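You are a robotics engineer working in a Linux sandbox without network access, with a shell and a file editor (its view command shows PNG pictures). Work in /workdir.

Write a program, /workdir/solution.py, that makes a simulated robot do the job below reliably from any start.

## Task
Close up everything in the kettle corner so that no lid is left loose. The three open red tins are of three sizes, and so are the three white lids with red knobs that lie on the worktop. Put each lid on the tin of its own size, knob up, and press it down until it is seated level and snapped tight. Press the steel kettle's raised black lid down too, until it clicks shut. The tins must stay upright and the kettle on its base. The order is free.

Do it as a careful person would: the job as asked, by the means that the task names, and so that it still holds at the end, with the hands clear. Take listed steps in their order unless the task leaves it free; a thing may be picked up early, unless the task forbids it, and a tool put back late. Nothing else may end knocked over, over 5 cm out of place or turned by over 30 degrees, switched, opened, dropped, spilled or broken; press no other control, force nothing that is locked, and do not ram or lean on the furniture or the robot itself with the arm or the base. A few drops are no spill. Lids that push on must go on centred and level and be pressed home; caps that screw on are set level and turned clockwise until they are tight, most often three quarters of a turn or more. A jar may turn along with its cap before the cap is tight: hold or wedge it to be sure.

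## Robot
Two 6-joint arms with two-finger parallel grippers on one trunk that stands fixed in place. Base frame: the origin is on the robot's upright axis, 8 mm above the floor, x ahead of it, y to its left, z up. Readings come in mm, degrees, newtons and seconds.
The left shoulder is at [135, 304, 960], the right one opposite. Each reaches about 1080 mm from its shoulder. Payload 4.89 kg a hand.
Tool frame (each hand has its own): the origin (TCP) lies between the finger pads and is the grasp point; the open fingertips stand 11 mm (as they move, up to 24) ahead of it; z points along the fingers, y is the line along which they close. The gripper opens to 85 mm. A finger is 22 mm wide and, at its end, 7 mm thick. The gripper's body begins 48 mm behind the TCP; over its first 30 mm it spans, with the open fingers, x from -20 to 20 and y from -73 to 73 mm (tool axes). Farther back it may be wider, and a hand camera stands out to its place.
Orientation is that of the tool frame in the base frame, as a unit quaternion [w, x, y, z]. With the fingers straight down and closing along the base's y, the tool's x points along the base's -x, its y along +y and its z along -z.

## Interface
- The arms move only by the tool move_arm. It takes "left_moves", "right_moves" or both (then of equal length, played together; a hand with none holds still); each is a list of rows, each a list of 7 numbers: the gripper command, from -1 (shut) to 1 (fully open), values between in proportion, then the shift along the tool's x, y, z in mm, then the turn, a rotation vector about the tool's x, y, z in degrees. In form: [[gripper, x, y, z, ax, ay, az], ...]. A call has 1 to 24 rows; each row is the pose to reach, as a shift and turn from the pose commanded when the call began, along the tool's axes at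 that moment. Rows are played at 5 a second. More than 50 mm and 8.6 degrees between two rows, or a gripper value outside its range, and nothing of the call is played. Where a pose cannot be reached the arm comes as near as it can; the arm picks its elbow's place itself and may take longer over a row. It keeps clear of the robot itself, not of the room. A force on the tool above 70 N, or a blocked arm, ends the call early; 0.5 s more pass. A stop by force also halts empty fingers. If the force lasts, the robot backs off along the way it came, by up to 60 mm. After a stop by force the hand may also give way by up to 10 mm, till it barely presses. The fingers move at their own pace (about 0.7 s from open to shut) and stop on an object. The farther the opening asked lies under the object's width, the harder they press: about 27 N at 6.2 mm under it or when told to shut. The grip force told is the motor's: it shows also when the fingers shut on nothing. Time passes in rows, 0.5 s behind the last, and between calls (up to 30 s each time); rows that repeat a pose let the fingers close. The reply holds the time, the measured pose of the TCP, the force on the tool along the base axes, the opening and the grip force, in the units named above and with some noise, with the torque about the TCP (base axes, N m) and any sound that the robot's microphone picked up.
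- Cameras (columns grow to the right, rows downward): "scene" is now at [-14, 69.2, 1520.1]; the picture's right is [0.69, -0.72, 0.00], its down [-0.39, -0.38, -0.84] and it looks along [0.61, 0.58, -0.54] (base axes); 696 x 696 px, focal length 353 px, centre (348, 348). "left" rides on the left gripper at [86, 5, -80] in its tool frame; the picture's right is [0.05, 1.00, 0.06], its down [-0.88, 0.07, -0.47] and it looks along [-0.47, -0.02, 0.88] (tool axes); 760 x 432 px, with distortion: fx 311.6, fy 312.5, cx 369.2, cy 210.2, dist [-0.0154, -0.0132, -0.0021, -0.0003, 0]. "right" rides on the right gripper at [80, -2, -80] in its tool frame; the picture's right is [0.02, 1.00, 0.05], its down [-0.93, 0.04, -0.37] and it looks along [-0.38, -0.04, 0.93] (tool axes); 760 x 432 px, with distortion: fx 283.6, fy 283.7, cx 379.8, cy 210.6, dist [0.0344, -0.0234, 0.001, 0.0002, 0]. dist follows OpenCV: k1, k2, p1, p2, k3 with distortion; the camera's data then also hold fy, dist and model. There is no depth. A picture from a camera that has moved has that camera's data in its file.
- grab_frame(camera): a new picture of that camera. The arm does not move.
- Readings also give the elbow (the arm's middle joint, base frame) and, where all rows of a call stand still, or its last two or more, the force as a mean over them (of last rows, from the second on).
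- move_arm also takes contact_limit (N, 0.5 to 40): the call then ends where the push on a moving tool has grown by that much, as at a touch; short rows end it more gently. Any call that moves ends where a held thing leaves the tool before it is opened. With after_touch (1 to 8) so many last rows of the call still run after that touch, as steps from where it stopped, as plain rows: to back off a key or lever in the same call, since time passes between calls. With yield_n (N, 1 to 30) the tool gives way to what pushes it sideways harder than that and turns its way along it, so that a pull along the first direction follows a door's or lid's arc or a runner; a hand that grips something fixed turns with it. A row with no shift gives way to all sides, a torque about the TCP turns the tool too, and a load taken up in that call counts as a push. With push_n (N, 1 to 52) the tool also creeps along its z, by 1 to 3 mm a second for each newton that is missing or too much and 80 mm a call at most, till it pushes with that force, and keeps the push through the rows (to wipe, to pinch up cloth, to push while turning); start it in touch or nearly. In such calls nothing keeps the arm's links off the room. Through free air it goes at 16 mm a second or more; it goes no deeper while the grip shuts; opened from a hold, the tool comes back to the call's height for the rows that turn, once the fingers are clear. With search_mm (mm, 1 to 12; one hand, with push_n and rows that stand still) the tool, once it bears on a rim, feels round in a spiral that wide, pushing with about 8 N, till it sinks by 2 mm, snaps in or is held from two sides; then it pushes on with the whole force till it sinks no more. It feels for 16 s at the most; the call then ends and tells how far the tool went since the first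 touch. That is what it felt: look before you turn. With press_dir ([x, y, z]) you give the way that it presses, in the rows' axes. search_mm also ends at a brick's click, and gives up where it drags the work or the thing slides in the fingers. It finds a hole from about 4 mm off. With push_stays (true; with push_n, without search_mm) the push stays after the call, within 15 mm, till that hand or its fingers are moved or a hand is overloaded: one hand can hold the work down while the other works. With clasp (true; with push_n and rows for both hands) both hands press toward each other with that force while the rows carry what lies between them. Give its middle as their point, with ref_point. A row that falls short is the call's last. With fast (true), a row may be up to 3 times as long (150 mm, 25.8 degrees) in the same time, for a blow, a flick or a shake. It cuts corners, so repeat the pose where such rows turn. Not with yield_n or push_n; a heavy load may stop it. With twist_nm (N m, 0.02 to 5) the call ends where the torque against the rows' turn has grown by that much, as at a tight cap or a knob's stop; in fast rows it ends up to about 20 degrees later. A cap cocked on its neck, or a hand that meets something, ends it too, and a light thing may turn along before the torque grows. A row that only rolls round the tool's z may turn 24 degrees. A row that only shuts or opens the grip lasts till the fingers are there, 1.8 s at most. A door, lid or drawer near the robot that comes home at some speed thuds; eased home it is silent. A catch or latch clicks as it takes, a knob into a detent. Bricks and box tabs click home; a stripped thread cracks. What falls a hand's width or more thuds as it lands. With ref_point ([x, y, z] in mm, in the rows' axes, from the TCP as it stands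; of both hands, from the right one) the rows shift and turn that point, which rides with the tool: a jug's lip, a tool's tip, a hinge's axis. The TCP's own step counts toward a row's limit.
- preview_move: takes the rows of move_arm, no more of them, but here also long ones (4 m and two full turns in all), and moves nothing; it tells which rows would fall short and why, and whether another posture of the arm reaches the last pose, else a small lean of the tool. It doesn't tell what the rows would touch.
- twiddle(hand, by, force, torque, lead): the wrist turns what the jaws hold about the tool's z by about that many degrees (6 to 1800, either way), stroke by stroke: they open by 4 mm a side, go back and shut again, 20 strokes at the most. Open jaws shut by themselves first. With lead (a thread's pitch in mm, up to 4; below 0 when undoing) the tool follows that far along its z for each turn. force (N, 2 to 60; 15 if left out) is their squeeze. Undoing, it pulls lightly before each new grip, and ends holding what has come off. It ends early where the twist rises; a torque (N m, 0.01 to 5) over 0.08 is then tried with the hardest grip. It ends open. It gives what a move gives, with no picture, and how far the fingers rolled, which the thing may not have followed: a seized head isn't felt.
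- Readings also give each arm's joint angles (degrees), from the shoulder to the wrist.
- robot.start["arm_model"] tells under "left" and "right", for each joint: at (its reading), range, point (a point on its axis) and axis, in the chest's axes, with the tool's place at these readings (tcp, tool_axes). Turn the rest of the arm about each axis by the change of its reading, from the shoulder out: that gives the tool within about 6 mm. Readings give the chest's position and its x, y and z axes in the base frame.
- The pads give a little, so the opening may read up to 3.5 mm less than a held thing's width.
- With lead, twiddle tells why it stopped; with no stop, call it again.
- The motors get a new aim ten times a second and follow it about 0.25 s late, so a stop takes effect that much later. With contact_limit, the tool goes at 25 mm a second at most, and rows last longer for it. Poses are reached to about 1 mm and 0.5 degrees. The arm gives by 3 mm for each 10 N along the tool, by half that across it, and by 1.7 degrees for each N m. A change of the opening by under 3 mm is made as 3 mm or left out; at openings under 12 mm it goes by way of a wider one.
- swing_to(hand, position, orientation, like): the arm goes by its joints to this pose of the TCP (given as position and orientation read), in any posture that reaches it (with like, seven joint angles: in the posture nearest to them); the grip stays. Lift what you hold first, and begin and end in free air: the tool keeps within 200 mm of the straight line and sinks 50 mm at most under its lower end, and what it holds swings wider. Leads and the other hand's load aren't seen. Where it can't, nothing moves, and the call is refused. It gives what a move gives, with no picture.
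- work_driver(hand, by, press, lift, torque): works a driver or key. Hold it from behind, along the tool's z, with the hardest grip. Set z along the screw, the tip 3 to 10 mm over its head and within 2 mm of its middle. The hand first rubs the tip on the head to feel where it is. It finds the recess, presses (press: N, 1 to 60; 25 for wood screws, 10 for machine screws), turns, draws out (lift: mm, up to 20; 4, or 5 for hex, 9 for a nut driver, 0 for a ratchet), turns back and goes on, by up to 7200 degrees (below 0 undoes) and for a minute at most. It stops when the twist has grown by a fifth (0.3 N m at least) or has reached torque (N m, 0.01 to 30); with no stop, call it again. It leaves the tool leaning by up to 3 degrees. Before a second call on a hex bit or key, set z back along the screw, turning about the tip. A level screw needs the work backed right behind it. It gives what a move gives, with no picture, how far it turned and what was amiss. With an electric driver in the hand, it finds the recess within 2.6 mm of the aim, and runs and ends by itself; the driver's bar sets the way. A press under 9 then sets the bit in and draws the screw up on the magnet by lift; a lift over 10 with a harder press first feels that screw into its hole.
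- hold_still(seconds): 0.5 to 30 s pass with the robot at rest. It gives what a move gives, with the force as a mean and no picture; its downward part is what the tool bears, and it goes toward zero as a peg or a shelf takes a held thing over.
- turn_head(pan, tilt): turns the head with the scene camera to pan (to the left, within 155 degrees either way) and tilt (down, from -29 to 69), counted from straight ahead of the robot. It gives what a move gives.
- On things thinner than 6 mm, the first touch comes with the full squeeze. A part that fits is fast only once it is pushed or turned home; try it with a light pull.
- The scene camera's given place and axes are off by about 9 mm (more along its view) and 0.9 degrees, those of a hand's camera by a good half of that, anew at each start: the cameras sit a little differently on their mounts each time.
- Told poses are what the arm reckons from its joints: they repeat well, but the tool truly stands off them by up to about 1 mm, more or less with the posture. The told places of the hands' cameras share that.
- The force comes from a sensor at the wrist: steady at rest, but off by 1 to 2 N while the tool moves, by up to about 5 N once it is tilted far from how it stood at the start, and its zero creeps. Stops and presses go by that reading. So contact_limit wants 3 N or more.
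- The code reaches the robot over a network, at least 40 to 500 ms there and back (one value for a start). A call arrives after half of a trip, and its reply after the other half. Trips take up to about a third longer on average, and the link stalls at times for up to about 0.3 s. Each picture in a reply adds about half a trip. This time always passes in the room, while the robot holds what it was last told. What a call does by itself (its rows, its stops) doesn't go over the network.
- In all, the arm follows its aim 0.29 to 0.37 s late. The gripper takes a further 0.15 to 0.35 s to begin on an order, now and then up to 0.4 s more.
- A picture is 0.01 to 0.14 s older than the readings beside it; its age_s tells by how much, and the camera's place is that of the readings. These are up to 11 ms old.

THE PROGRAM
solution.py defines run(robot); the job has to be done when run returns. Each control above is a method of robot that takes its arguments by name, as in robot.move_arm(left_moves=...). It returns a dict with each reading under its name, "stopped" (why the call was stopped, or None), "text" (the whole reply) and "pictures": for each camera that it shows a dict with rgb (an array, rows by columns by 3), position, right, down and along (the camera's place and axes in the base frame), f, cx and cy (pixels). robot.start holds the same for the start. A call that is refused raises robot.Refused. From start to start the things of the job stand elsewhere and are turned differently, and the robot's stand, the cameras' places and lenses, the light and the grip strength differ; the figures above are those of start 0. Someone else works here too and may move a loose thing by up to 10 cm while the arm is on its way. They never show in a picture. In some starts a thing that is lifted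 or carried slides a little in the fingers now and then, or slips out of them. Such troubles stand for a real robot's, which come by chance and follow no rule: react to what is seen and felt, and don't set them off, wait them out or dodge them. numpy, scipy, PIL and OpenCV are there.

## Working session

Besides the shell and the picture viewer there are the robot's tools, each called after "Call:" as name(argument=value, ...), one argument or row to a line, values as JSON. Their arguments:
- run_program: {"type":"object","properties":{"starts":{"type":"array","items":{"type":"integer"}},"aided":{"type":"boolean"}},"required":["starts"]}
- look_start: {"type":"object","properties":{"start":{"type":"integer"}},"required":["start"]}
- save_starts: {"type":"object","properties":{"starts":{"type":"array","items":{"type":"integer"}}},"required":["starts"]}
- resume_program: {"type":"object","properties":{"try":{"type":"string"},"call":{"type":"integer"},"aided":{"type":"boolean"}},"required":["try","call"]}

Start 0 reads:
time: 0.0
left_position: [342.6, 443.7, 1311.9]
left_orientation: [0.0, 0.0, 1.0, 0.0]
left_ft_force: [0.0, 0.0, 0.0]
left_moment: [0.0, 0.0, 0.0]
left_opening: 85.3
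left_grasp_force: 0.0
left_joint angles: [-33.1, -25.3, 0.0, 83.0, 57.7, 90.0, -33.1]
left_elbow: [-87.8, 315.0, 1344.1]
right_position: [387.5, 16.8, 1349.3]
right_orientation: [0.0, 0.0, 1.0, 0.0]
right_ft_force: [0.0, 0.0, 0.0]
right_moment: [0.0, 0.0, 0.0]
right_opening: 85.3
right_grasp_force: 0.1
right_joint angles: [38.9, 14.2, 0.0, 41.8, 56.0, 90.0, 38.9]
right_elbow: [137.0, -349.0, 1372.0]
chest position: [0.0, -0.2, 959.8]
chest axes: [[1.0, 0.0, 0.0], [0.0, 1.0, 0.0], [0.0, 0.0, 1.0]]
head pan, tilt: [43.9, 32.9]
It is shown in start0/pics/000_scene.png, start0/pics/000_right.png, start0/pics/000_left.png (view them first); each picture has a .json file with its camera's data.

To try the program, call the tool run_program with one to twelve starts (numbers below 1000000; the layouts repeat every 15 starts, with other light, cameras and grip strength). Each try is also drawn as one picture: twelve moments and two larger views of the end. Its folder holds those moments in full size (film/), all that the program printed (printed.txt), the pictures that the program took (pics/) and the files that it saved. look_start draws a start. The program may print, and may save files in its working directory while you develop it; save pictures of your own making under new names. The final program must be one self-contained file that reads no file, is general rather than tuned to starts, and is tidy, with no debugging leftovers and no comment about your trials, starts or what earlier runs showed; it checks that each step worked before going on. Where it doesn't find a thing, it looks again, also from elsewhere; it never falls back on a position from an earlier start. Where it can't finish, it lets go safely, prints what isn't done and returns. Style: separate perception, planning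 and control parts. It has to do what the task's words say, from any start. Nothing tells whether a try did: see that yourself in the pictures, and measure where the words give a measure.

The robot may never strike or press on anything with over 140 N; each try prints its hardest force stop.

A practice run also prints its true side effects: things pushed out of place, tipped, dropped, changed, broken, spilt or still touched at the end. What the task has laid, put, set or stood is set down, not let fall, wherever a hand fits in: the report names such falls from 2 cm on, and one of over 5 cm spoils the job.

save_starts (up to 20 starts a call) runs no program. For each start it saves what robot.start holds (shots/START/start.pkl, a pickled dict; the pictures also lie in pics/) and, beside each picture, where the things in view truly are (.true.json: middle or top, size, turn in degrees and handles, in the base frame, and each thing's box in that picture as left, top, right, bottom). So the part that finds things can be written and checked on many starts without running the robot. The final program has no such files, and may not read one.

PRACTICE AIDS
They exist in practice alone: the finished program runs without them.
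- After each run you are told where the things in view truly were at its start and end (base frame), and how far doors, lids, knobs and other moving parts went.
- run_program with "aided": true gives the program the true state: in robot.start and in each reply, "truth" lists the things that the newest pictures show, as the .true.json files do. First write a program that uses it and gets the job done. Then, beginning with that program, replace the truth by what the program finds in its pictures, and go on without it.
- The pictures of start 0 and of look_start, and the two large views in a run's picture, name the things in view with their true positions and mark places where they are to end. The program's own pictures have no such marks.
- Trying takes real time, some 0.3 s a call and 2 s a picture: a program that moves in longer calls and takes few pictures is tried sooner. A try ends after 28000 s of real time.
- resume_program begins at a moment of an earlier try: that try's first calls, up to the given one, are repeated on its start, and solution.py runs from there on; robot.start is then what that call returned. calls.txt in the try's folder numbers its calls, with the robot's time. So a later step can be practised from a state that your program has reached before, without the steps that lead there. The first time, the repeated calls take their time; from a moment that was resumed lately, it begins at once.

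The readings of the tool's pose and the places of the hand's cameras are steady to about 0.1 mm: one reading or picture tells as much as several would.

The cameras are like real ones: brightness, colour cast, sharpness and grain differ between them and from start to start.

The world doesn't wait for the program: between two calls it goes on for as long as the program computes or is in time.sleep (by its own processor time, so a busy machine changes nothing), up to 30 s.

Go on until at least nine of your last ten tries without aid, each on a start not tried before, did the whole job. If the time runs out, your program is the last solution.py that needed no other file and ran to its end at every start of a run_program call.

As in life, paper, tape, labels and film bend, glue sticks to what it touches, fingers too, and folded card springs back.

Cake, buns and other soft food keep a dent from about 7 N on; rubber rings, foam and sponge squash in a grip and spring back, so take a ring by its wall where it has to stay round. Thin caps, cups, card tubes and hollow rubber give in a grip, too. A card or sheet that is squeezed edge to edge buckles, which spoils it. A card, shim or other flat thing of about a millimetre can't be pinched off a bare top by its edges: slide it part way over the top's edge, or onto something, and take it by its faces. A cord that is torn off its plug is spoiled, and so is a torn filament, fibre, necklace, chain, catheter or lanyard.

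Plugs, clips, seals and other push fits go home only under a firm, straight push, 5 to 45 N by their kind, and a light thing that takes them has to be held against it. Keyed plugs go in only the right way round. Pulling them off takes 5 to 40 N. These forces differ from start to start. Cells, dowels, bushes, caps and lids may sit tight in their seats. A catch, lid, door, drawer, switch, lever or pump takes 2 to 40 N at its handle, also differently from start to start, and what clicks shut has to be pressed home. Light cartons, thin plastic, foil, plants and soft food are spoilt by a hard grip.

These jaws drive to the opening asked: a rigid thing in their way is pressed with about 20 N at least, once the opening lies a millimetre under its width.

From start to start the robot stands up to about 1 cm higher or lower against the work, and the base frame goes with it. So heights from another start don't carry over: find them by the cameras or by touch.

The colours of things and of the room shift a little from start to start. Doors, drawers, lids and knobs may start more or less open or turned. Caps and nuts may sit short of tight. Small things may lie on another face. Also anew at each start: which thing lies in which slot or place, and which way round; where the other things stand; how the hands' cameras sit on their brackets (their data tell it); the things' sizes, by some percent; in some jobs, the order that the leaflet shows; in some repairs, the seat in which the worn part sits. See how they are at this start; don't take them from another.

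```bash
cd /workdir; ls -laR . | head -50; cat start0/pics/*.json; nproc; python3 -c "import cv2,scipy,numpy;print(cv2.__version__,scipy.__version__,numpy.__version__)"; pip list 2>/dev/null
```

```text
.:
total 16
drwxr-xr-x  4 agent agent 4096 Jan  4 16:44 .
drwxr-xr-x 22 root  root  4096 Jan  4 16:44 ..
drwxr-xr-x  2 agent agent 4096 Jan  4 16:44 pics
drwxr-xr-x  3 agent agent 4096 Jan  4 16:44 start0

./pics:
total 8
drwxr-xr-x 2 agent agent 4096 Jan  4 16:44 .
drwxr-xr-x 4 agent agent 4096 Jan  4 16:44 ..

./start0:
total 12
drwxr-xr-x 3 agent agent 4096 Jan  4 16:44 .
drwxr-xr-x 4 agent agent 4096 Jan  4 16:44 ..
drwxr-xr-x 2 agent agent 4096 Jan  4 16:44 pics

./start0/pics:
total 1472
drwxr-xr-x 2 agent agent   4096 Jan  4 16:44 .
drwxr-xr-x 3 agent agent   4096 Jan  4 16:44 ..
-rw-r--r-- 1 agent agent    278 Jan  1  1970 000_left.json
-rw-r--r-- 1 agent agent 437446 Jan  1  1970 000_left.png
-rw-r--r-- 1 agent agent    273 Jan  1  1970 000_right.json
-rw-r--r-- 1 agent agent 435325 Jan  1  1970 000_right.png
-rw-r--r-- 1 agent agent    195 Jan  1  1970 000_scene.json
-rw-r--r-- 1 agent agent 608819 Jan  1  1970 000_scene.png
{"position": [256.0, 448.8, 1392.3], "right": [-0.0553, 0.9969, -0.0552], "down": [0.8821, 0.0746, 0.465], "along": [0.4677, -0.0229, -0.8836], "f": 311.6, "cx": 369.2, "cy": 210.2, "fy": 312.5, "dist": [-0.0154, -0.0132, -0.0021, -0.0003, 0], "model": "radial", "age_s": 0.039}{"position": [308.7, 15.0, 1428.7], "right": [-0.0241, 0.9982, -0.0548], "down": [0.9263, 0.0429, 0.3743], "along": [0.376, -0.0418, -0.9257], "f": 283.6, "cx": 379.8, "cy": 210.6, "fy": 283.7, "dist": [0.0344, -0.0234, 0.001, 0.0002, 0], "model": "radial", "age_s": 0.055}{"position": [-14.0, 69.2, 1520.1], "right": [0.6931, -0.7209, 0.0], "down": [-0.3918, -0.3767, -0.8394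], "along": [0.6051, 0.5818, -0.5435], "f": 352.8, "cx": 348.0, "cy": 348.0, "age_s": 0.041}2
4.12.0 1.16.1 2.3.5
```

View /workdir/start0/pics/000_scene.png

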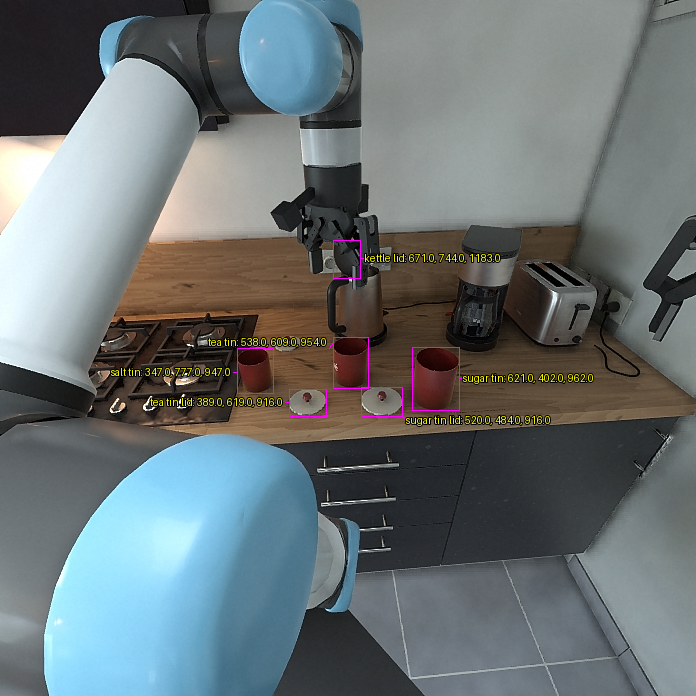

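View /workdir/start0/pics/000_right.png

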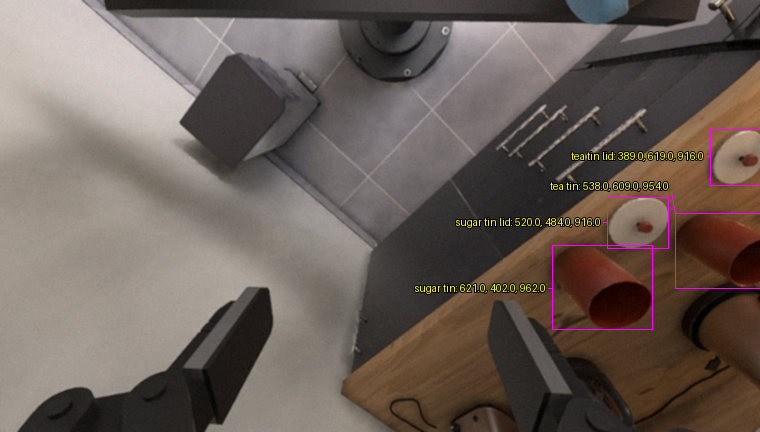

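View /workdir/start0/pics/000_left.png

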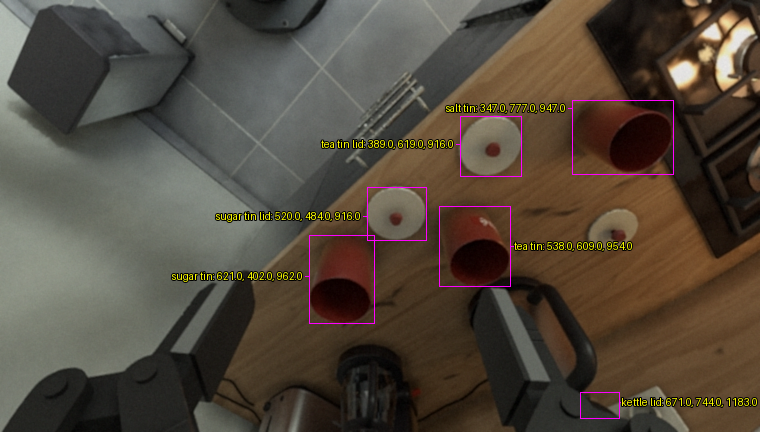

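Call:
save_starts(
  starts=[0,1,2,3,4,5,6,7,8,9,10,11,12,13,14,15,16,17,18,19],
)

```text
shots/0: start.pkl, pics/000_scene.true.json, pics/000_right.true.json, pics/000_left.true.json
shots/1: start.pkl, pics/000_scene.true.json, pics/000_right.true.json, pics/000_left.true.json
shots/2: start.pkl, pics/000_scene.true.json, pics/000_right.true.json, pics/000_left.true.json
shots/3: start.pkl, pics/000_scene.true.json, pics/000_right.true.json, pics/000_left.true.json
shots/4: start.pkl, pics/000_scene.true.json, pics/000_right.true.json, pics/000_left.true.json
shots/5: start.pkl, pics/000_scene.true.json, pics/000_right.true.json, pics/000_left.true.json
shots/6: start.pkl, pics/000_scene.true.json, pics/000_right.true.json, pics/000_left.true.json
shots/7: start.pkl, pics/000_scene.true.json, pics/000_right.true.json, pics/000_left.true.json
shots/8: start.pkl, pics/000_scene.true.json, pics/000_right.true.json, pics/000_left.true.json
shots/9: start.pkl, pics/000_scene.true.json, pics/000_right.true.json, pics/000_left.true.json
shots/10: start.pkl, pics/000_scene.true.json, pics/000_right.true.json, pics/000_left.true.json
shots/11: start.pkl, pics/000_scene.true.json, pics/000_right.true.json, pics/000_left.true.json
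shots/12: start.pkl, pics/000_scene.true.json, pics/000_right.true.json, pics/000_left.true.json
shots/13: start.pkl, pics/000_scene.true.json, pics/000_right.true.json, pics/000_left.true.json
shots/14: start.pkl, pics/000_scene.true.json, pics/000_right.true.json, pics/000_left.true.json
shots/15: start.pkl, pics/000_scene.true.json, pics/000_right.true.json, pics/000_left.true.json
shots/16: start.pkl, pics/000_scene.true.json, pics/000_right.true.json, pics/000_left.true.json
shots/17: start.pkl, pics/000_scene.true.json, pics/000_right.true.json, pics/000_left.true.json
shots/18: start.pkl, pics/000_scene.true.json, pics/000_right.true.json, pics/000_left.true.json
shots/19: start.pkl, pics/000_scene.true.json, pics/000_right.true.json, pics/000_left.true.json
```

```bash
cd /workdir; ls shots/0 shots/0/pics; cat shots/0/pics/000_scene.true.json; echo; cat shots/0/pics/000_left.true.json; python3 -c "
import pickle,pprint
s=pickle.load(open('shots/0/start.pkl','rb'))
for k,v in s.items():
    if k=='pictures':
        for c,p in v.items(): print(c,{a:(b if a!='rgb' else b.shape) for a,b in p.items()})
    else: print(k,':',v)
"
```

```text
shots/0:
pics
start.pkl

shots/0/pics:
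000_left.json
000_left.png
000_left.true.json
000_right.json
000_right.png
000_right.true.json
000_scene.json
000_scene.png
000_scene.true.json
{"time_s": 0.0, "things": [{"name": "tea tin", "centre": [538.0, 609.0, 954.0], "size": [90.0, 90.0, 105.0], "yaw": -130.0, "tilt": 0, "foot_top_z": [902.0, 1007.0], "box": [333, 337, 368, 388]}, {"name": "salt tin", "centre": [347.0, 777.0, 947.0], "size": [80.0, 80.0, 90.0], "yaw": 172.0, "tilt": 0, "foot_top_z": [902.0, 992.0], "box": [237, 348, 273, 393]}, {"name": "sugar tin", "centre": [621.0, 402.0, 962.0], "size": [100.0, 100.0, 120.0], "yaw": 73.0, "tilt": 0, "foot_top_z": [902.0, 1022.0], "box": [412, 347, 459, 410]}, {"name": "kettle lid", "centre": [671.0, 744.0, 1183.0], "handles": [[650.0, 746.0, 1202.0]], "moves": "turns", "axis": [-0.07, -1.0, 0.0], "pivot": [663.0, 745.0, 1127.0], "now": 82.0, "shut_open": [0.0, 82.0], "box": [333, 240, 360, 278]}, {"name": "tea tin lid", "centre": [389.0, 619.0, 916.0], "size": [94.0, 94.0, 28.0], "yaw": -159.0, "tilt": 0, "foot_top_z": [902.0, 929.0], "handles": [[389.0, 619.0, 922.0]], "box": [289, 389, 326, 416]}, {"name": "sugar tin lid", "centre": [520.0, 484.0, 916.0], "size": [104.0, 104.0, 28.0], "yaw": -95.0, "tilt": 0, "foot_top_z": [902.0, 929.0], "handles": [[520.0, 484.0, 922.0]], "box": [361, 387, 402, 416]}]}
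{"time_s": 0.0, "things": [{"name": "tea tin", "centre": [538.0, 609.0, 954.0], "size": [90.0, 90.0, 105.0], "yaw": -130.0, "tilt": 0, "foot_top_z": [902.0, 1007.0], "box": [439, 206, 510, 286]}, {"name": "salt tin", "centre": [347.0, 777.0, 947.0], "size": [80.0, 80.0, 90.0], "yaw": 172.0, "tilt": 0, "foot_top_z": [902.0, 992.0], "box": [572, 100, 673, 174]}, {"name": "sugar tin", "centre": [621.0, 402.0, 962.0], "size": [100.0, 100.0, 120.0], "yaw": 73.0, "tilt": 0, "foot_top_z": [902.0, 1022.0], "box": [309, 235, 374, 323]}, {"name": "kettle lid", "centre": [671.0, 744.0, 1183.0], "handles": [[650.0, 746.0, 1202.0]], "moves": "turns", "axis": [-0.07, -1.0, 0.0], "pivot": [663.0, 745.0, 1127.0], "now": 82.0, "shut_open": [0.0, 82.0], "box": [580, 392, 619, 418]}, {"name": "tea tin lid", "centre": [389.0, 619.0, 916.0], "size": [94.0, 94.0, 28.0], "yaw": -159.0, "tilt": 0, "foot_top_z": [902.0, 929.0], "handles": [[389.0, 619.0, 922.0]], "box": [460, 116, 521, 176]}, {"name": "sugar tin lid", "centre": [520.0, 484.0, 916.0], "size": [104.0, 104.0, 28.0], "yaw": -95.0, "tilt": 0, "foot_top_z": [902.0, 929.0], "handles": [[520.0, 484.0, 922.0]], "box": [367, 187, 426, 240]}]}stopped : None
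text : time: 0.0
left_position: [342.6, 443.7, 1311.9]
left_orientation: [0.0, 0.0, 1.0, 0.0]
left_ft_force: [0.0, 0.0, 0.0]
left_moment: [0.0, 0.0, 0.0]
left_opening: 85.3
left_grasp_force: 0.0
left_joint angles: [-33.1, -25.3, 0.0, 83.0, 57.7, 90.0, -33.1]
left_elbow: [-87.8, 315.0, 1344.1]
right_position: [387.5, 16.8, 1349.3]
right_orientation: [0.0, 0.0, 1.0, 0.0]
right_ft_force: [0.0, 0.0, 0.0]
right_moment: [0.0, 0.0, 0.0]
right_opening: 85.3
right_grasp_force: 0.1
right_joint angles: [38.9, 14.2, 0.0, 41.8, 56.0, 90.0, 38.9]
right_elbow: [137.0, -349.0, 1372.0]
chest position: [0.0, -0.2, 959.8]
chest axes: [[1.0, 0.0, 0.0], [0.0, 1.0, 0.0], [0.0, 0.0, 1.0]]
head pan, tilt: [43.9, 32.9]
time : 0.0
left_position : [342.6, 443.7, 1311.9]
left_orientation : [0.0, 0.0, 1.0, 0.0]
left_ft_force : [0.0, 0.0, 0.0]
left_moment : [0.0, 0.0, 0.0]
left_opening : 85.3
left_grasp_force : 0.0
left_joint angles : [-33.1, -25.3, 0.0, 83.0, 57.7, 90.0, -33.1]
left_elbow : [-87.8, 315.0, 1344.1]
right_position : [387.5, 16.8, 1349.3]
right_orientation : [0.0, 0.0, 1.0, 0.0]
right_ft_force : [0.0, 0.0, 0.0]
right_moment : [0.0, 0.0, 0.0]
right_opening : 85.3
right_grasp_force : 0.1
right_joint angles : [38.9, 14.2, 0.0, 41.8, 56.0, 90.0, 38.9]
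right_elbow : [137.0, -349.0, 1372.0]
chest position : [0.0, -0.2, 959.8]
chest axes : [[1.0, 0.0, 0.0], [0.0, 1.0, 0.0], [0.0, 0.0, 1.0]]
head pan, tilt : [43.9, 32.9]
scene {'position': array([ -14. ,   69.2, 1520.1]), 'right': array([ 0.6931, -0.7209,  0.    ]), 'down': array([-0.3918, -0.3767, -0.8394]), 'along': array([ 0.6051,  0.5818, -0.5435]), 'f': 352.8, 'cx': 348.0, 'cy': 348.0, 'age_s': 0.041, 'rgb': (696, 696, 3)}
right {'position': array([ 308.7,   15. , 1428.7]), 'right': array([-0.0241,  0.9982, -0.0548]), 'down': array([0.9263, 0.0429, 0.3743]), 'along': array([ 0.376 , -0.0418, -0.9257]), 'f': 283.6, 'cx': 379.8, 'cy': 210.6, 'fy': 283.7, 'dist': array([ 0.0344, -0.0234,  0.001 ,  0.0002,  0.    ]), 'model': 'radial', 'age_s': 0.055, 'rgb': (432, 760, 3)}
left {'position': array([ 256. ,  448.8, 1392.3]), 'right': array([-0.0553,  0.9969, -0.0552]), 'down': array([0.8821, 0.0746, 0.465 ]), 'along': array([ 0.4677, -0.0229, -0.8836]), 'f': 311.6, 'cx': 369.2, 'cy': 210.2, 'fy': 312.5, 'dist': array([-0.0154, -0.0132, -0.0021, -0.0003,  0.    ]), 'model': 'radial', 'age_s': 0.039, 'rgb': (432, 760, 3)}
arm_model : {'left': {'at': [-33.06, -25.29, 0.0, 82.97, 57.67, 89.97, -33.06], 'range': [[-170.0, 170.0], [-95.0, 112.0], [0.0, 0.0], [2.0, 164.0], [-66.0, 273.0], [-170.0, 170.0], [-175.0, 175.0]], 'point': [[60.0, 420.0, 0.0], [135.3, 304.3, 0.0], [135.3, 304.3, 0.0], [-88.4, 315.1, 384.3], [189.3, 495.8, 593.8], [258.6, 389.4, 593.8], [342.4, 443.8, 493.8]], 'axis': [[0.0, 0.0, -1.0], [-0.5455, 0.8381, 0.0], [0.0, 0.0, 0.0], [-0.5455, 0.8381, 0.0], [0.5455, -0.8381, 0.0], [0.8381, 0.5455, -0.0001], [-0.0002, 0.0005, 1.0]], 'slides': [False, False, False, False, False, False, False], 'tcp': [342.4, 443.8, 351.8], 'tool_axes': [[-1.0, 0.0, -0.0002], [0.0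, 1.0, -0.0005], [0.0002, -0.0005, -1.0]]}, 'right': {'at': [38.93, 14.19, 0.0, 41.81, 56.02, 89.99, 38.91], 'range': [[-170.0, 170.0], [-95.0, 112.0], [0.0, 0.0], [2.0, 164.0], [-66.0, 273.0], [-170.0, 170.0], [-175.0, 175.0]], 'point': [[60.0, -420.0, 0.0], [-26.7, -312.7, 0.0], [-26.7, -312.7, 0.0], [136.6, -349.1, 412.0], [389.4, -144.9, 631.3], [309.6, -46.1, 631.3], [387.4, 16.8, 531.3]], 'axis': [[0.0, 0.0, 1.0], [-0.6284, 0.7779, 0.0], [0.0, 0.0, 0.0], [-0.6284, 0.7779, 0.0], [0.6284, -0.7779, 0.0], [-0.7779, -0.6284, -0.0004], [0.0002, 0.0004, -1.0]], 'slides': [False, False, False, False, False, False, False], 'tcp': [387.4, 16.8, 389.3], 'tool_axes': [[-1.0, -0.0004, -0.0002], [-0.0004, 1.0, 0.0004], [0.0002, 0.0004, -1.0]]}}
```

```bash
cd /workdir; mkdir -p dev; cat > dev/mont.py <<'E'
import sys,cv2,numpy as np
def mont(files,cols,out,scale=1.0,labels=True):
    ims=[cv2.imread(f) if isinstance(f,str) else f for f in files]
    ims=[cv2.resize(i,None,fx=scale,fy=scale,interpolation=cv2.INTER_AREA if scale<1 else cv2.INTER_CUBIC) for i in ims]
    h=max(i.shape[0] for i in ims);w=max(i.shape[1] for i in ims)
    rows=(len(ims)+cols-1)//cols
    M=np.zeros((rows*h,cols*w,3),np.uint8)
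    for k,i in enumerate(ims):
        r,c=divmod(k,cols);M[r*h:r*h+i.shape[0],c*w:c*w+i.shape[1]]=i
        if labels and isinstance(files[k],str): cv2.putText(M,files[k][-32:],(c*w+3,r*h+12),0,0.4,(0,255,255),1)
    cv2.imwrite(out,M)
if __name__=='__main__':
    mont(sys.argv[4:],int(sys.argv[2]),sys.argv[1],float(sys.argv[3]))
E
python3 dev/mont.py dev/a.png 3 0.85 shots/{1,2,3,4,5,6,7,8,9}/pics/000_scene.png
python3 dev/mont.py dev/b.png 3 0.85 shots/{10,11,12,13,14,15,16,17,18}/pics/000_scene.png
python3 - <<'E'
import json,pickle
for i in range(20):
    s=pickle.load(open(f'shots/{i}/start.pkl','rb'))
    print(i,s['left_position'],s['right_position'],s['head pan, tilt'],s['chest position'],s['left_orientation'],s['right_orientation'])
E
```

```text
0 [342.6, 443.7, 1311.9] [387.5, 16.8, 1349.3] [43.9, 32.9] [0.0, -0.2, 959.8] [0.0, 0.0, 1.0, 0.0] [0.0, 0.0, 1.0, 0.0]
1 [382.8, 67.0, 1356.7] [341.3, -184.6, 1326.4] [-8.4, 22.7] [0.1, -0.0, 960.1] [0.0, 0.0, 1.0, 0.001] [0.0, 0.0, 1.0, 0.0]
2 [369.0, 120.0, 1309.8] [343.3, -181.1, 1310.0] [-3.2, 24.8] [0.0, -0.0, 960.0] [0.0, 0.001, 1.0, 0.0] [0.0, -0.001, 1.0, 0.0]
3 [242.6, 303.0, 1381.3] [384.1, 52.7, 1336.9] [41.5, 30.5] [0.2, 0.1, 960.0] [0.001, -0.001, 1.0, 0.0] [0.0, 0.0, 1.0, 0.0]
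4 [383.4, 278.2, 1315.9] [378.9, -82.4, 1354.1] [9.9, 35.5] [-0.1, 0.0, 959.8] [0.001, -0.002, 1.0, -0.002] [0.0, 0.0, 1.0, 0.0]
5 [384.8, -51.5, 1351.8] [306.2, -362.4, 1389.0] [-44.0, 24.5] [0.1, -0.1, 960.0] [0.0, 0.001, 1.0, 0.0] [0.001, 0.001, 1.0, 0.0]
6 [372.7, 106.6, 1327.6] [334.4, -196.7, 1326.9] [-9.2, 28.9] [0.0, -0.1, 960.0] [0.001, 0.001, 1.0, -0.001] [0.0, 0.0, 1.0, 0.0]
7 [364.6, 133.4, 1327.2] [356.3, -153.5, 1357.4] [-0.9, 25.6] [-0.2, 0.1, 960.0] [0.0, 0.0, 1.0, 0.0] [0.001, 0.0, 1.0, 0.0]
8 [378.0, 87.6, 1325.6] [351.6, -164.6, 1325.5] [-6.4, 35.4] [0.1, 0.3, 960.0] [0.0, 0.0, 1.0, 0.0] [0.0, 0.0, 1.0, 0.0]
9 [366.8, 126.4, 1346.1] [339.7, -187.0, 1342.0] [-10.7, 34.4] [-0.0, 0.1, 960.0] [0.0, 0.0, 1.0, 0.0] [0.0, -0.001, 1.0, 0.0]
10 [371.1, 113.7, 1315.3] [328.1, -207.2, 1315.2] [-7.9, 36.3] [-0.3, 0.1, 960.0] [0.0, 0.0, 1.0, 0.0] [0.0, -0.001, 1.0, 0.0]
11 [317.3, 462.5, 1324.8] [387.3, 24.0, 1324.8] [38.9, 28.3] [-0.0, -0.1, 960.2] [0.001, 0.0, 1.0, 0.001] [0.001, -0.001, 1.0, 0.001]
12 [368.9, 120.3, 1357.3] [341.3, -182.9, 1320.7] [-11.2, 26.6] [-0.1, 0.0, 959.8] [0.0, 0.0, 1.0, 0.0] [0.001, 0.0, 1.0, 0.001]
13 [365.3, 130.9, 1324.8] [320.2, -218.9, 1325.0] [-12.1, 24.4] [-0.1, -0.0, 959.9] [0.0, 0.0, 1.0, 0.0] [0.0, 0.0, 1.0, 0.0]
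14 [371.2, 113.8, 1322.4] [353.6, -159.8, 1322.0] [-8.0, 34.2] [-0.1, 0.0, 960.0] [0.0, 0.0, 1.0, 0.0] [0.0, 0.0, 1.0, 0.0]
15 [307.5, 468.6, 1311.5] [385.1, 46.1, 1311.7] [47.5, 33.9] [0.0, 0.1, 960.1] [0.0, 0.0, 1.0, 0.0] [0.0, 0.0, 1.0, 0.0]
16 [380.4, 77.3, 1326.1] [322.3, -216.1, 1325.9] [-11.3, 27.8] [-0.0, 0.1, 960.0] [0.001, 0.0, 1.0, 0.0] [0.0, 0.0, 1.0, 0.0]
17 [360.0, 146.3, 1310.3] [338.9, -189.3, 1370.4] [-4.7, 27.3] [-0.0, 0.2, 960.1] [0.001, 0.0, 1.0, 0.0] [0.0, 0.0, 1.0, 0.0]
18 [278.7, 383.9, 1370.6] [387.4, 18.3, 1316.1] [48.4, 22.6] [0.1, 0.2, 959.9] [0.0, -0.001, 1.0, 0.0] [0.001, -0.001, 1.0, 0.0]
19 [338.7, 188.4, 1316.1] [373.6, -103.2, 1315.6] [0.0, 25.0] [-0.0, 0.1, 960.0] [0.001, 0.0, 1.0, -0.001] [0.0, 0.001, 1.0, 0.0]
```

View /workdir/dev/a.png

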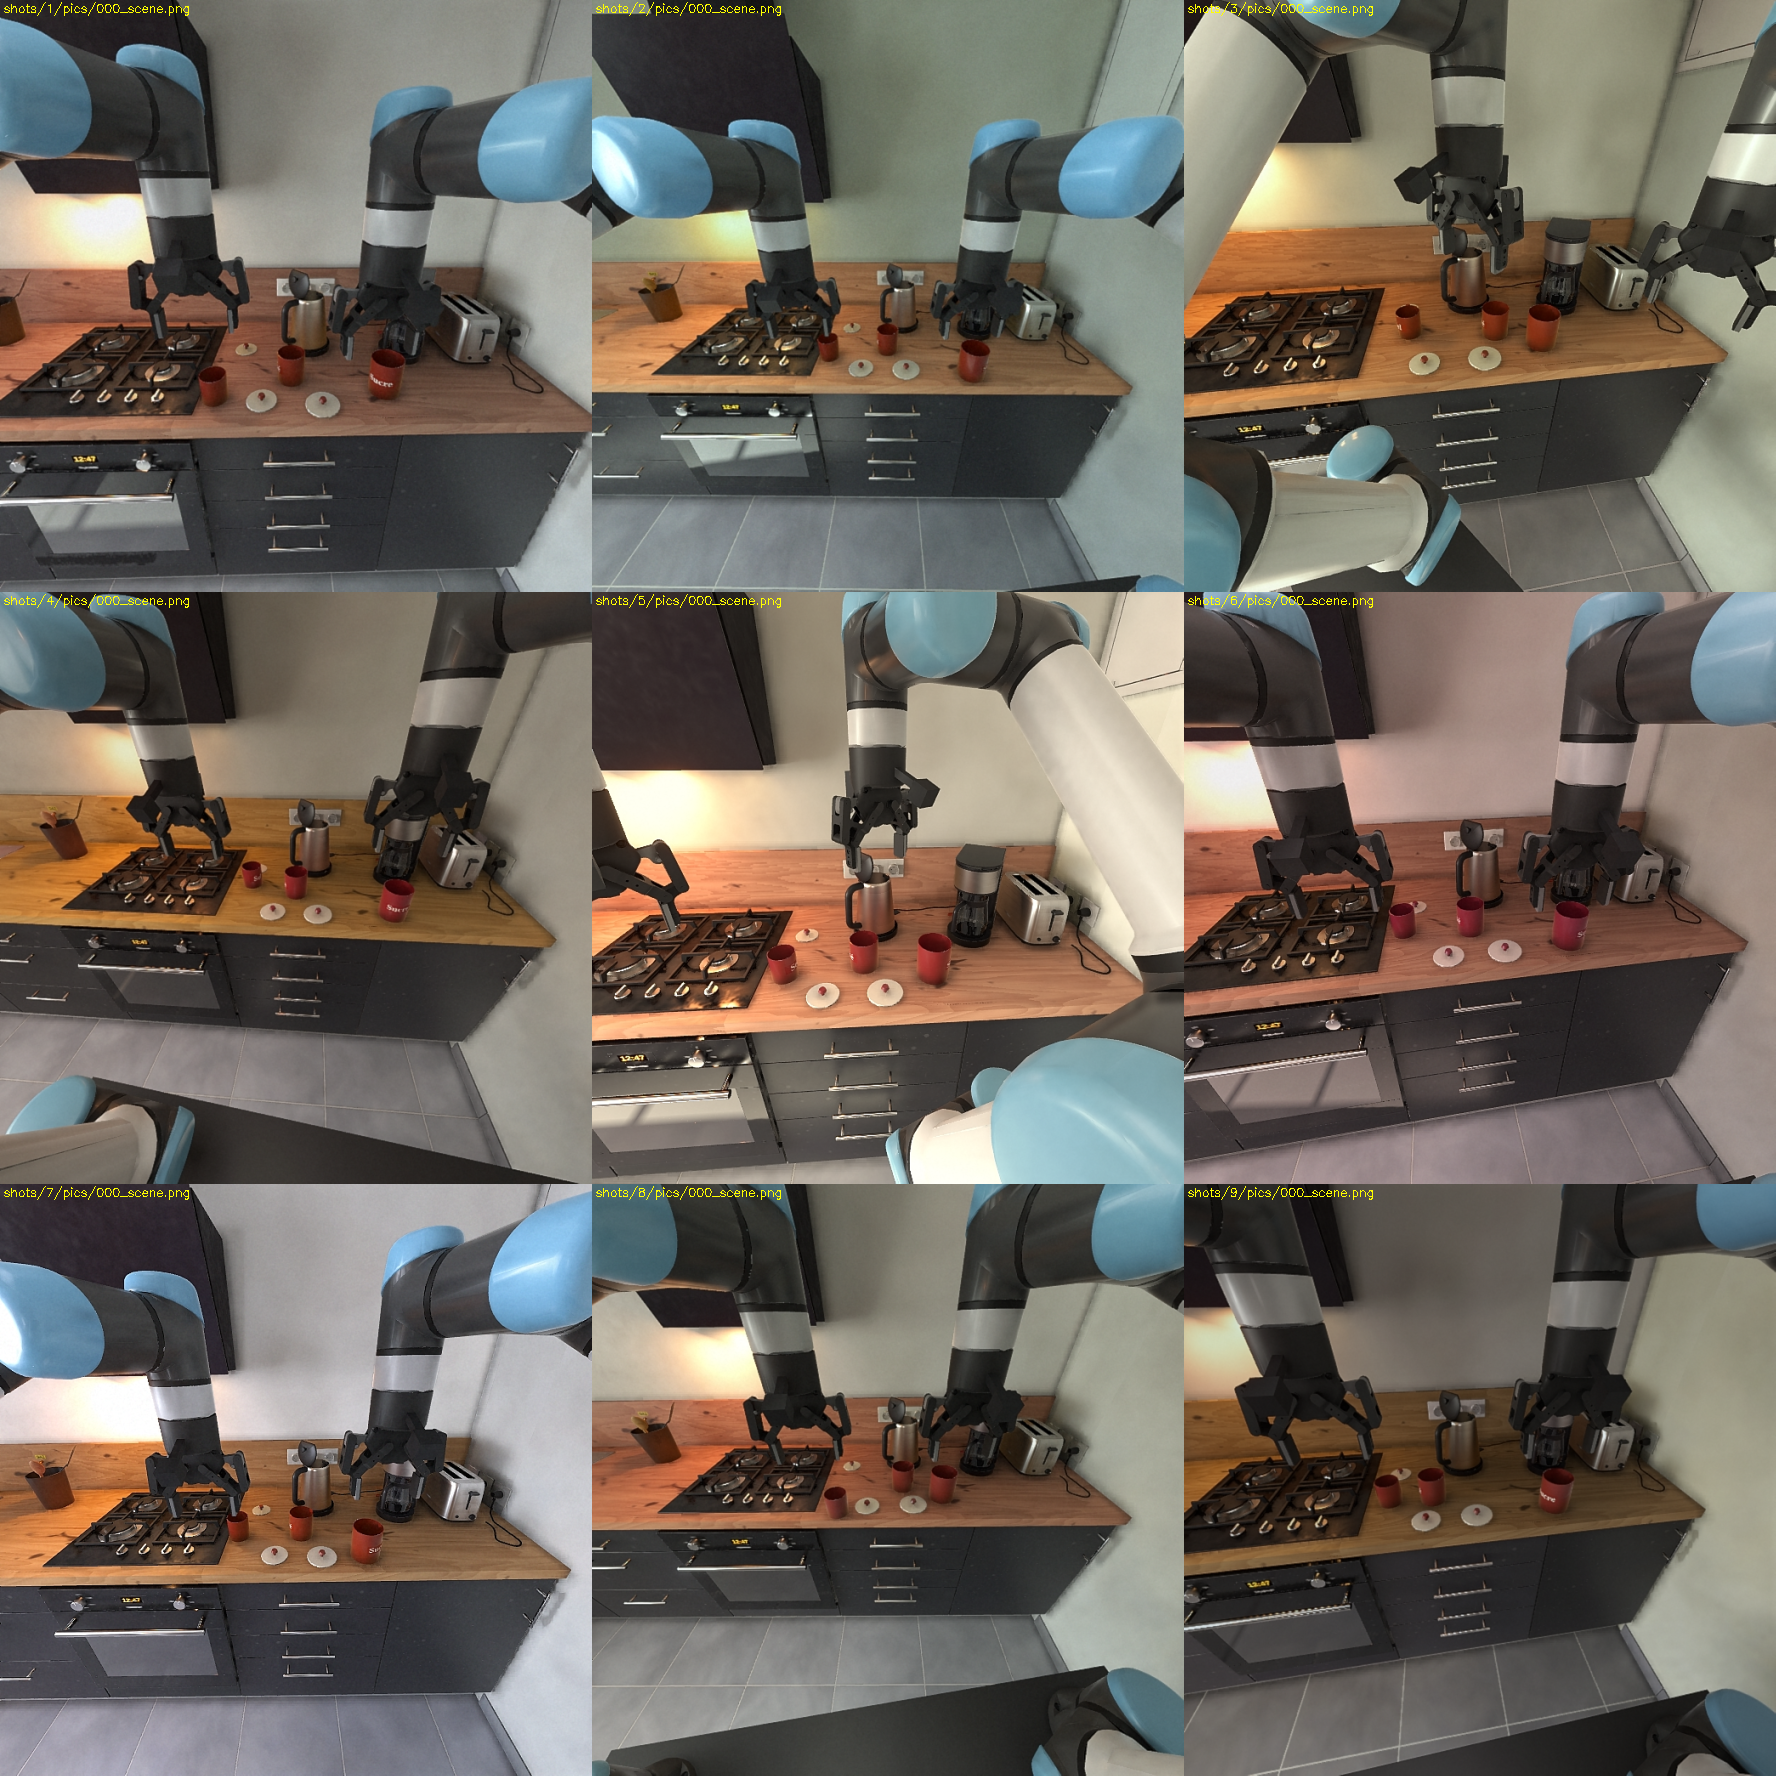

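View /workdir/dev/b.png

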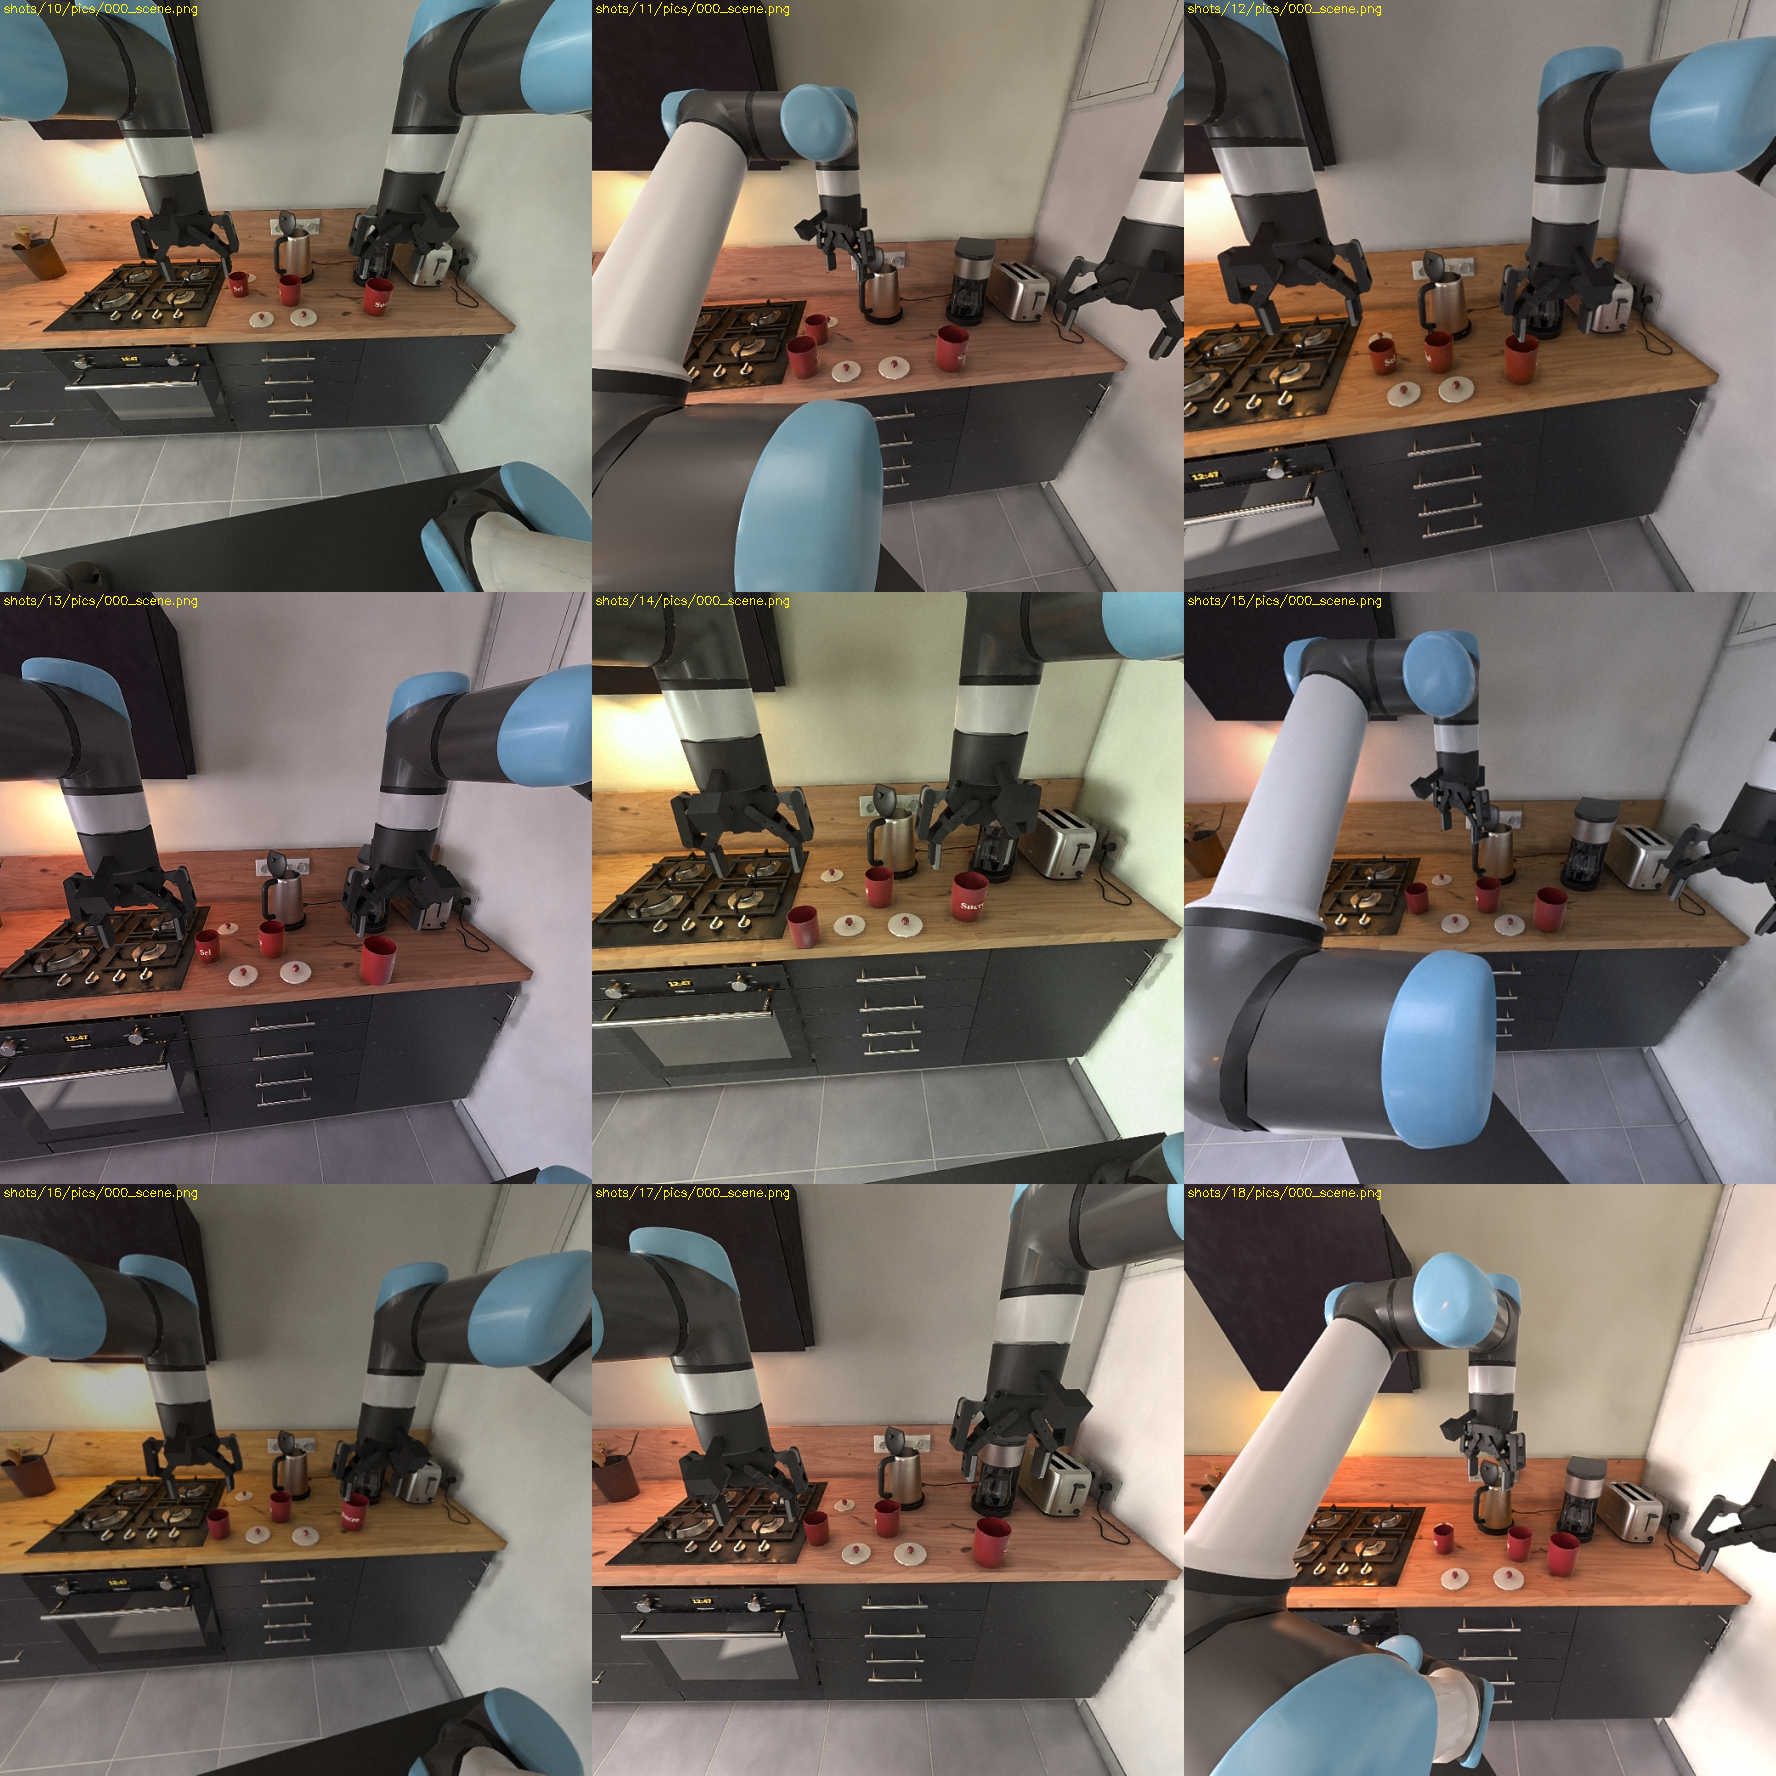

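```bash
cd /workdir; python3 - <<'E'
import json,pickle
for i in range(20):
    T={}
    for c in ['scene','left','right']:
        for t in json.load(open(f'shots/{i}/pics/000_{c}.true.json'))['things']: T[t['name']]=t
    print('--',i)
    s=''
    for n in sorted(T):
        t=T[n]
        if 'size' in t: s+=f"{n.replace(' tin','')}:{[int(v) for v in t['centre'][:2]]} d{int(t['size'][0])} h{int(t['size'][2])} z{int(t['foot_top_z'][0])}; "
        else: print('  ',n,t['centre'],t['handles'],t['axis'],t['pivot'],t['now'],t['shut_open'])
    print('  ',s)
E
python3 dev/mont.py dev/a.png 3 0.8 shots/{1,2,3,4,5,6}/pics/000_{left,right}.png
```

```text
-- 0
   kettle lid [671.0, 744.0, 1183.0] [[650.0, 746.0, 1202.0]] [-0.07, -1.0, 0.0] [663.0, 745.0, 1127.0] 82.0 [0.0, 82.0]
   salt:[347, 777] d80 h90 z902; sugar:[621, 402] d100 h120 z902; sugar lid:[520, 484] d104 h28 z902; tea:[538, 609] d90 h105 z902; tea lid:[389, 619] d94 h28 z902; 
-- 1
   kettle lid [971.0, -167.0, 1197.0] [[960.0, -149.0, 1216.0]] [-0.86, -0.52, 0.0] [967.0, -160.0, 1141.0] 82.0 [0.0, 82.0]
   salt:[742, 126] d80 h90 z916; sugar:[707, -405] d100 h120 z916; tea:[803, -118] d90 h105 z916; 
-- 2
   kettle lid [992.0, -112.0, 1181.0] [[981.0, -94.0, 1200.0]] [-0.84, -0.55, 0.0] [988.0, -106.0, 1125.0] 82.0 [0.0, 82.0]
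   salt:[800, 173] d80 h90 z900; sugar:[657, -371] d100 h120 z900; tea:[823, -69] d90 h105 z900; 
-- 3
   kettle lid [636.0, 749.0, 1187.0] [[615.0, 750.0, 1206.0]] [-0.04, -1.0, 0.0] [628.0, 750.0, 1131.0] 82.0 [0.0, 82.0]
   salt:[411, 761] d80 h90 z906; sugar:[671, 396] d100 h120 z906; tea:[607, 541] d90 h105 z906; 
-- 4
   kettle lid [1008.0, 154.0, 1187.0] [[994.0, 169.0, 1206.0]] [-0.72, -0.69, 0.0] [1003.0, 160.0, 1131.0] 82.0 [0.0, 82.0]
   salt:[874, 361] d80 h90 z906; sugar:[764, -204] d100 h120 z906; tea:[834, 166] d90 h105 z906; 
-- 5
   kettle lid [718.0, -659.0, 1184.0] [[719.0, -637.0, 1203.0]] [-1.0, 0.04, 0.0] [719.0, -651.0, 1128.0] 82.0 [0.0, 82.0]
   salt:[719, -337] d80 h90 z903; sugar:[408, -673] d100 h120 z903; tea:[587, -547] d90 h105 z903; 
-- 6
   kettle lid [1017.0, -159.0, 1198.0] [[1004.0, -142.0, 1217.0]] [-0.8, -0.6, 0.0] [1012.0, -152.0, 1142.0] 82.0 [0.0, 82.0]
   salt:[872, 95] d80 h90 z917; sugar:[729, -422] d100 h120 z917; tea:[845, -126] d90 h105 z917; 
-- 7
   kettle lid [996.0, -72.0, 1198.0] [[984.0, -55.0, 1217.0]] [-0.8, -0.6, 0.0] [992.0, -65.0, 1142.0] 82.0 [0.0, 82.0]
   salt:[826, 204] d80 h90 z917; sugar:[701, -258] d100 h120 z917; tea:[824, -39] d90 h105 z917; 
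-- 8
   kettle lid [985.0, -154.0, 1197.0] [[975.0, -136.0, 1216.0]] [-0.86, -0.52, 0.0] [981.0, -147.0, 1141.0] 82.0 [0.0, 82.0]
   salt:[684, 111] d80 h90 z916; sugar:[722, -300] d100 h120 z916; tea:[807, -156] d90 h105 z916; 
-- 9
   kettle lid [982.0, -72.0, 1192.0] [[969.0, -55.0, 1211.0]] [-0.8, -0.6, 0.0] [977.0, -65.0, 1136.0] 82.0 [0.0, 82.0]
   salt:[813, 167] d80 h90 z911; sugar:[699, -393] d100 h120 z911; tea:[804, 17] d90 h105 z911; 
-- 10
   kettle lid [987.0, -103.0, 1186.0] [[976.0, -85.0, 1205.0]] [-0.85, -0.53, 0.0] [983.0, -96.0, 1130.0] 82.0 [0.0, 82.0]
   salt:[901, 126] d80 h90 z905; sugar:[698, -419] d100 h120 z905; tea:[808, -90] d90 h105 z905; 
-- 11
   kettle lid [682.0, 718.0, 1196.0] [[661.0, 720.0, 1215.0]] [-0.1, -1.0, 0.0] [674.0, 719.0, 1140.0] 82.0 [0.0, 82.0]
   salt:[437, 789] d80 h90 z915; sugar:[640, 341] d100 h120 z915; sugar lid:[500, 470] d104 h28 z915; tea:[311, 689] d90 h105 z915; tea lid:[388, 580] d94 h28 z915; 
-- 12
   kettle lid [986.0, -47.0, 1191.0] [[974.0, -30.0, 1210.0]] [-0.81, -0.59, 0.0] [982.0, -40.0, 1135.0] 82.0 [0.0, 82.0]
   salt:[831, 138] d80 h90 z910; sugar:[709, -276] d100 h120 z910; tea:[806, -38] d90 h105 z910; 
-- 13
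   kettle lid [984.0, -141.0, 1196.0] [[973.0, -123.0, 1215.0]] [-0.84, -0.54, 0.0] [980.0, -134.0, 1140.0] 82.0 [0.0, 82.0]
   salt:[827, 128] d80 h90 z915; sugar:[625, -410] d100 h120 z915; tea:[815, -96] d90 h105 z915; 
-- 14
   kettle lid [988.0, -116.0, 1193.0] [[976.0, -98.0, 1212.0]] [-0.82, -0.57, 0.0] [984.0, -109.0, 1137.0] 82.0 [0.0, 82.0]
   salt:[667, 145] d80 h90 z912; sugar:[719, -335] d100 h120 z912; tea:[817, -77] d90 h105 z912; 
-- 15
   kettle lid [671.0, 744.0, 1183.0] [[650.0, 746.0, 1202.0]] [-0.07, -1.0, 0.0] [663.0, 745.0, 1127.0] 82.0 [0.0, 82.0]
   salt:[347, 777] d80 h90 z902; sugar:[621, 402] d100 h120 z902; tea:[538, 609] d90 h105 z902; tea lid:[389, 619] d94 h28 z902; 
-- 16
   kettle lid [971.0, -167.0, 1197.0] [[960.0, -148.0, 1216.0]] [-0.86, -0.52, 0.0] [967.0, -160.0, 1141.0] 82.0 [0.0, 82.0]
   salt:[742, 127] d80 h90 z916; sugar:[707, -405] d100 h120 z916; tea:[803, -117] d90 h105 z916; 
-- 17
   kettle lid [992.0, -112.0, 1181.0] [[981.0, -94.0, 1200.0]] [-0.84, -0.55, 0.0] [988.0, -106.0, 1125.0] 82.0 [0.0, 82.0]
   salt:[800, 173] d80 h90 z900; sugar:[657, -371] d100 h120 z900; tea:[823, -69] d90 h105 z900; 
-- 18
   kettle lid [636.0, 749.0, 1187.0] [[615.0, 750.0, 1206.0]] [-0.04, -1.0, 0.0] [628.0, 750.0, 1131.0] 82.0 [0.0, 82.0]
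   salt:[411, 761] d80 h90 z906; sugar:[671, 396] d100 h120 z906; tea:[607, 541] d90 h105 z906; 
-- 19
   kettle lid [1008.0, 154.0, 1187.0] [[994.0, 169.0, 1206.0]] [-0.72, -0.69, 0.0] [1003.0, 160.0, 1131.0] 82.0 [0.0, 82.0]
   salt:[874, 361] d80 h90 z906; sugar:[764, -204] d100 h120 z906; tea:[834, 166] d90 h105 z906; 
```

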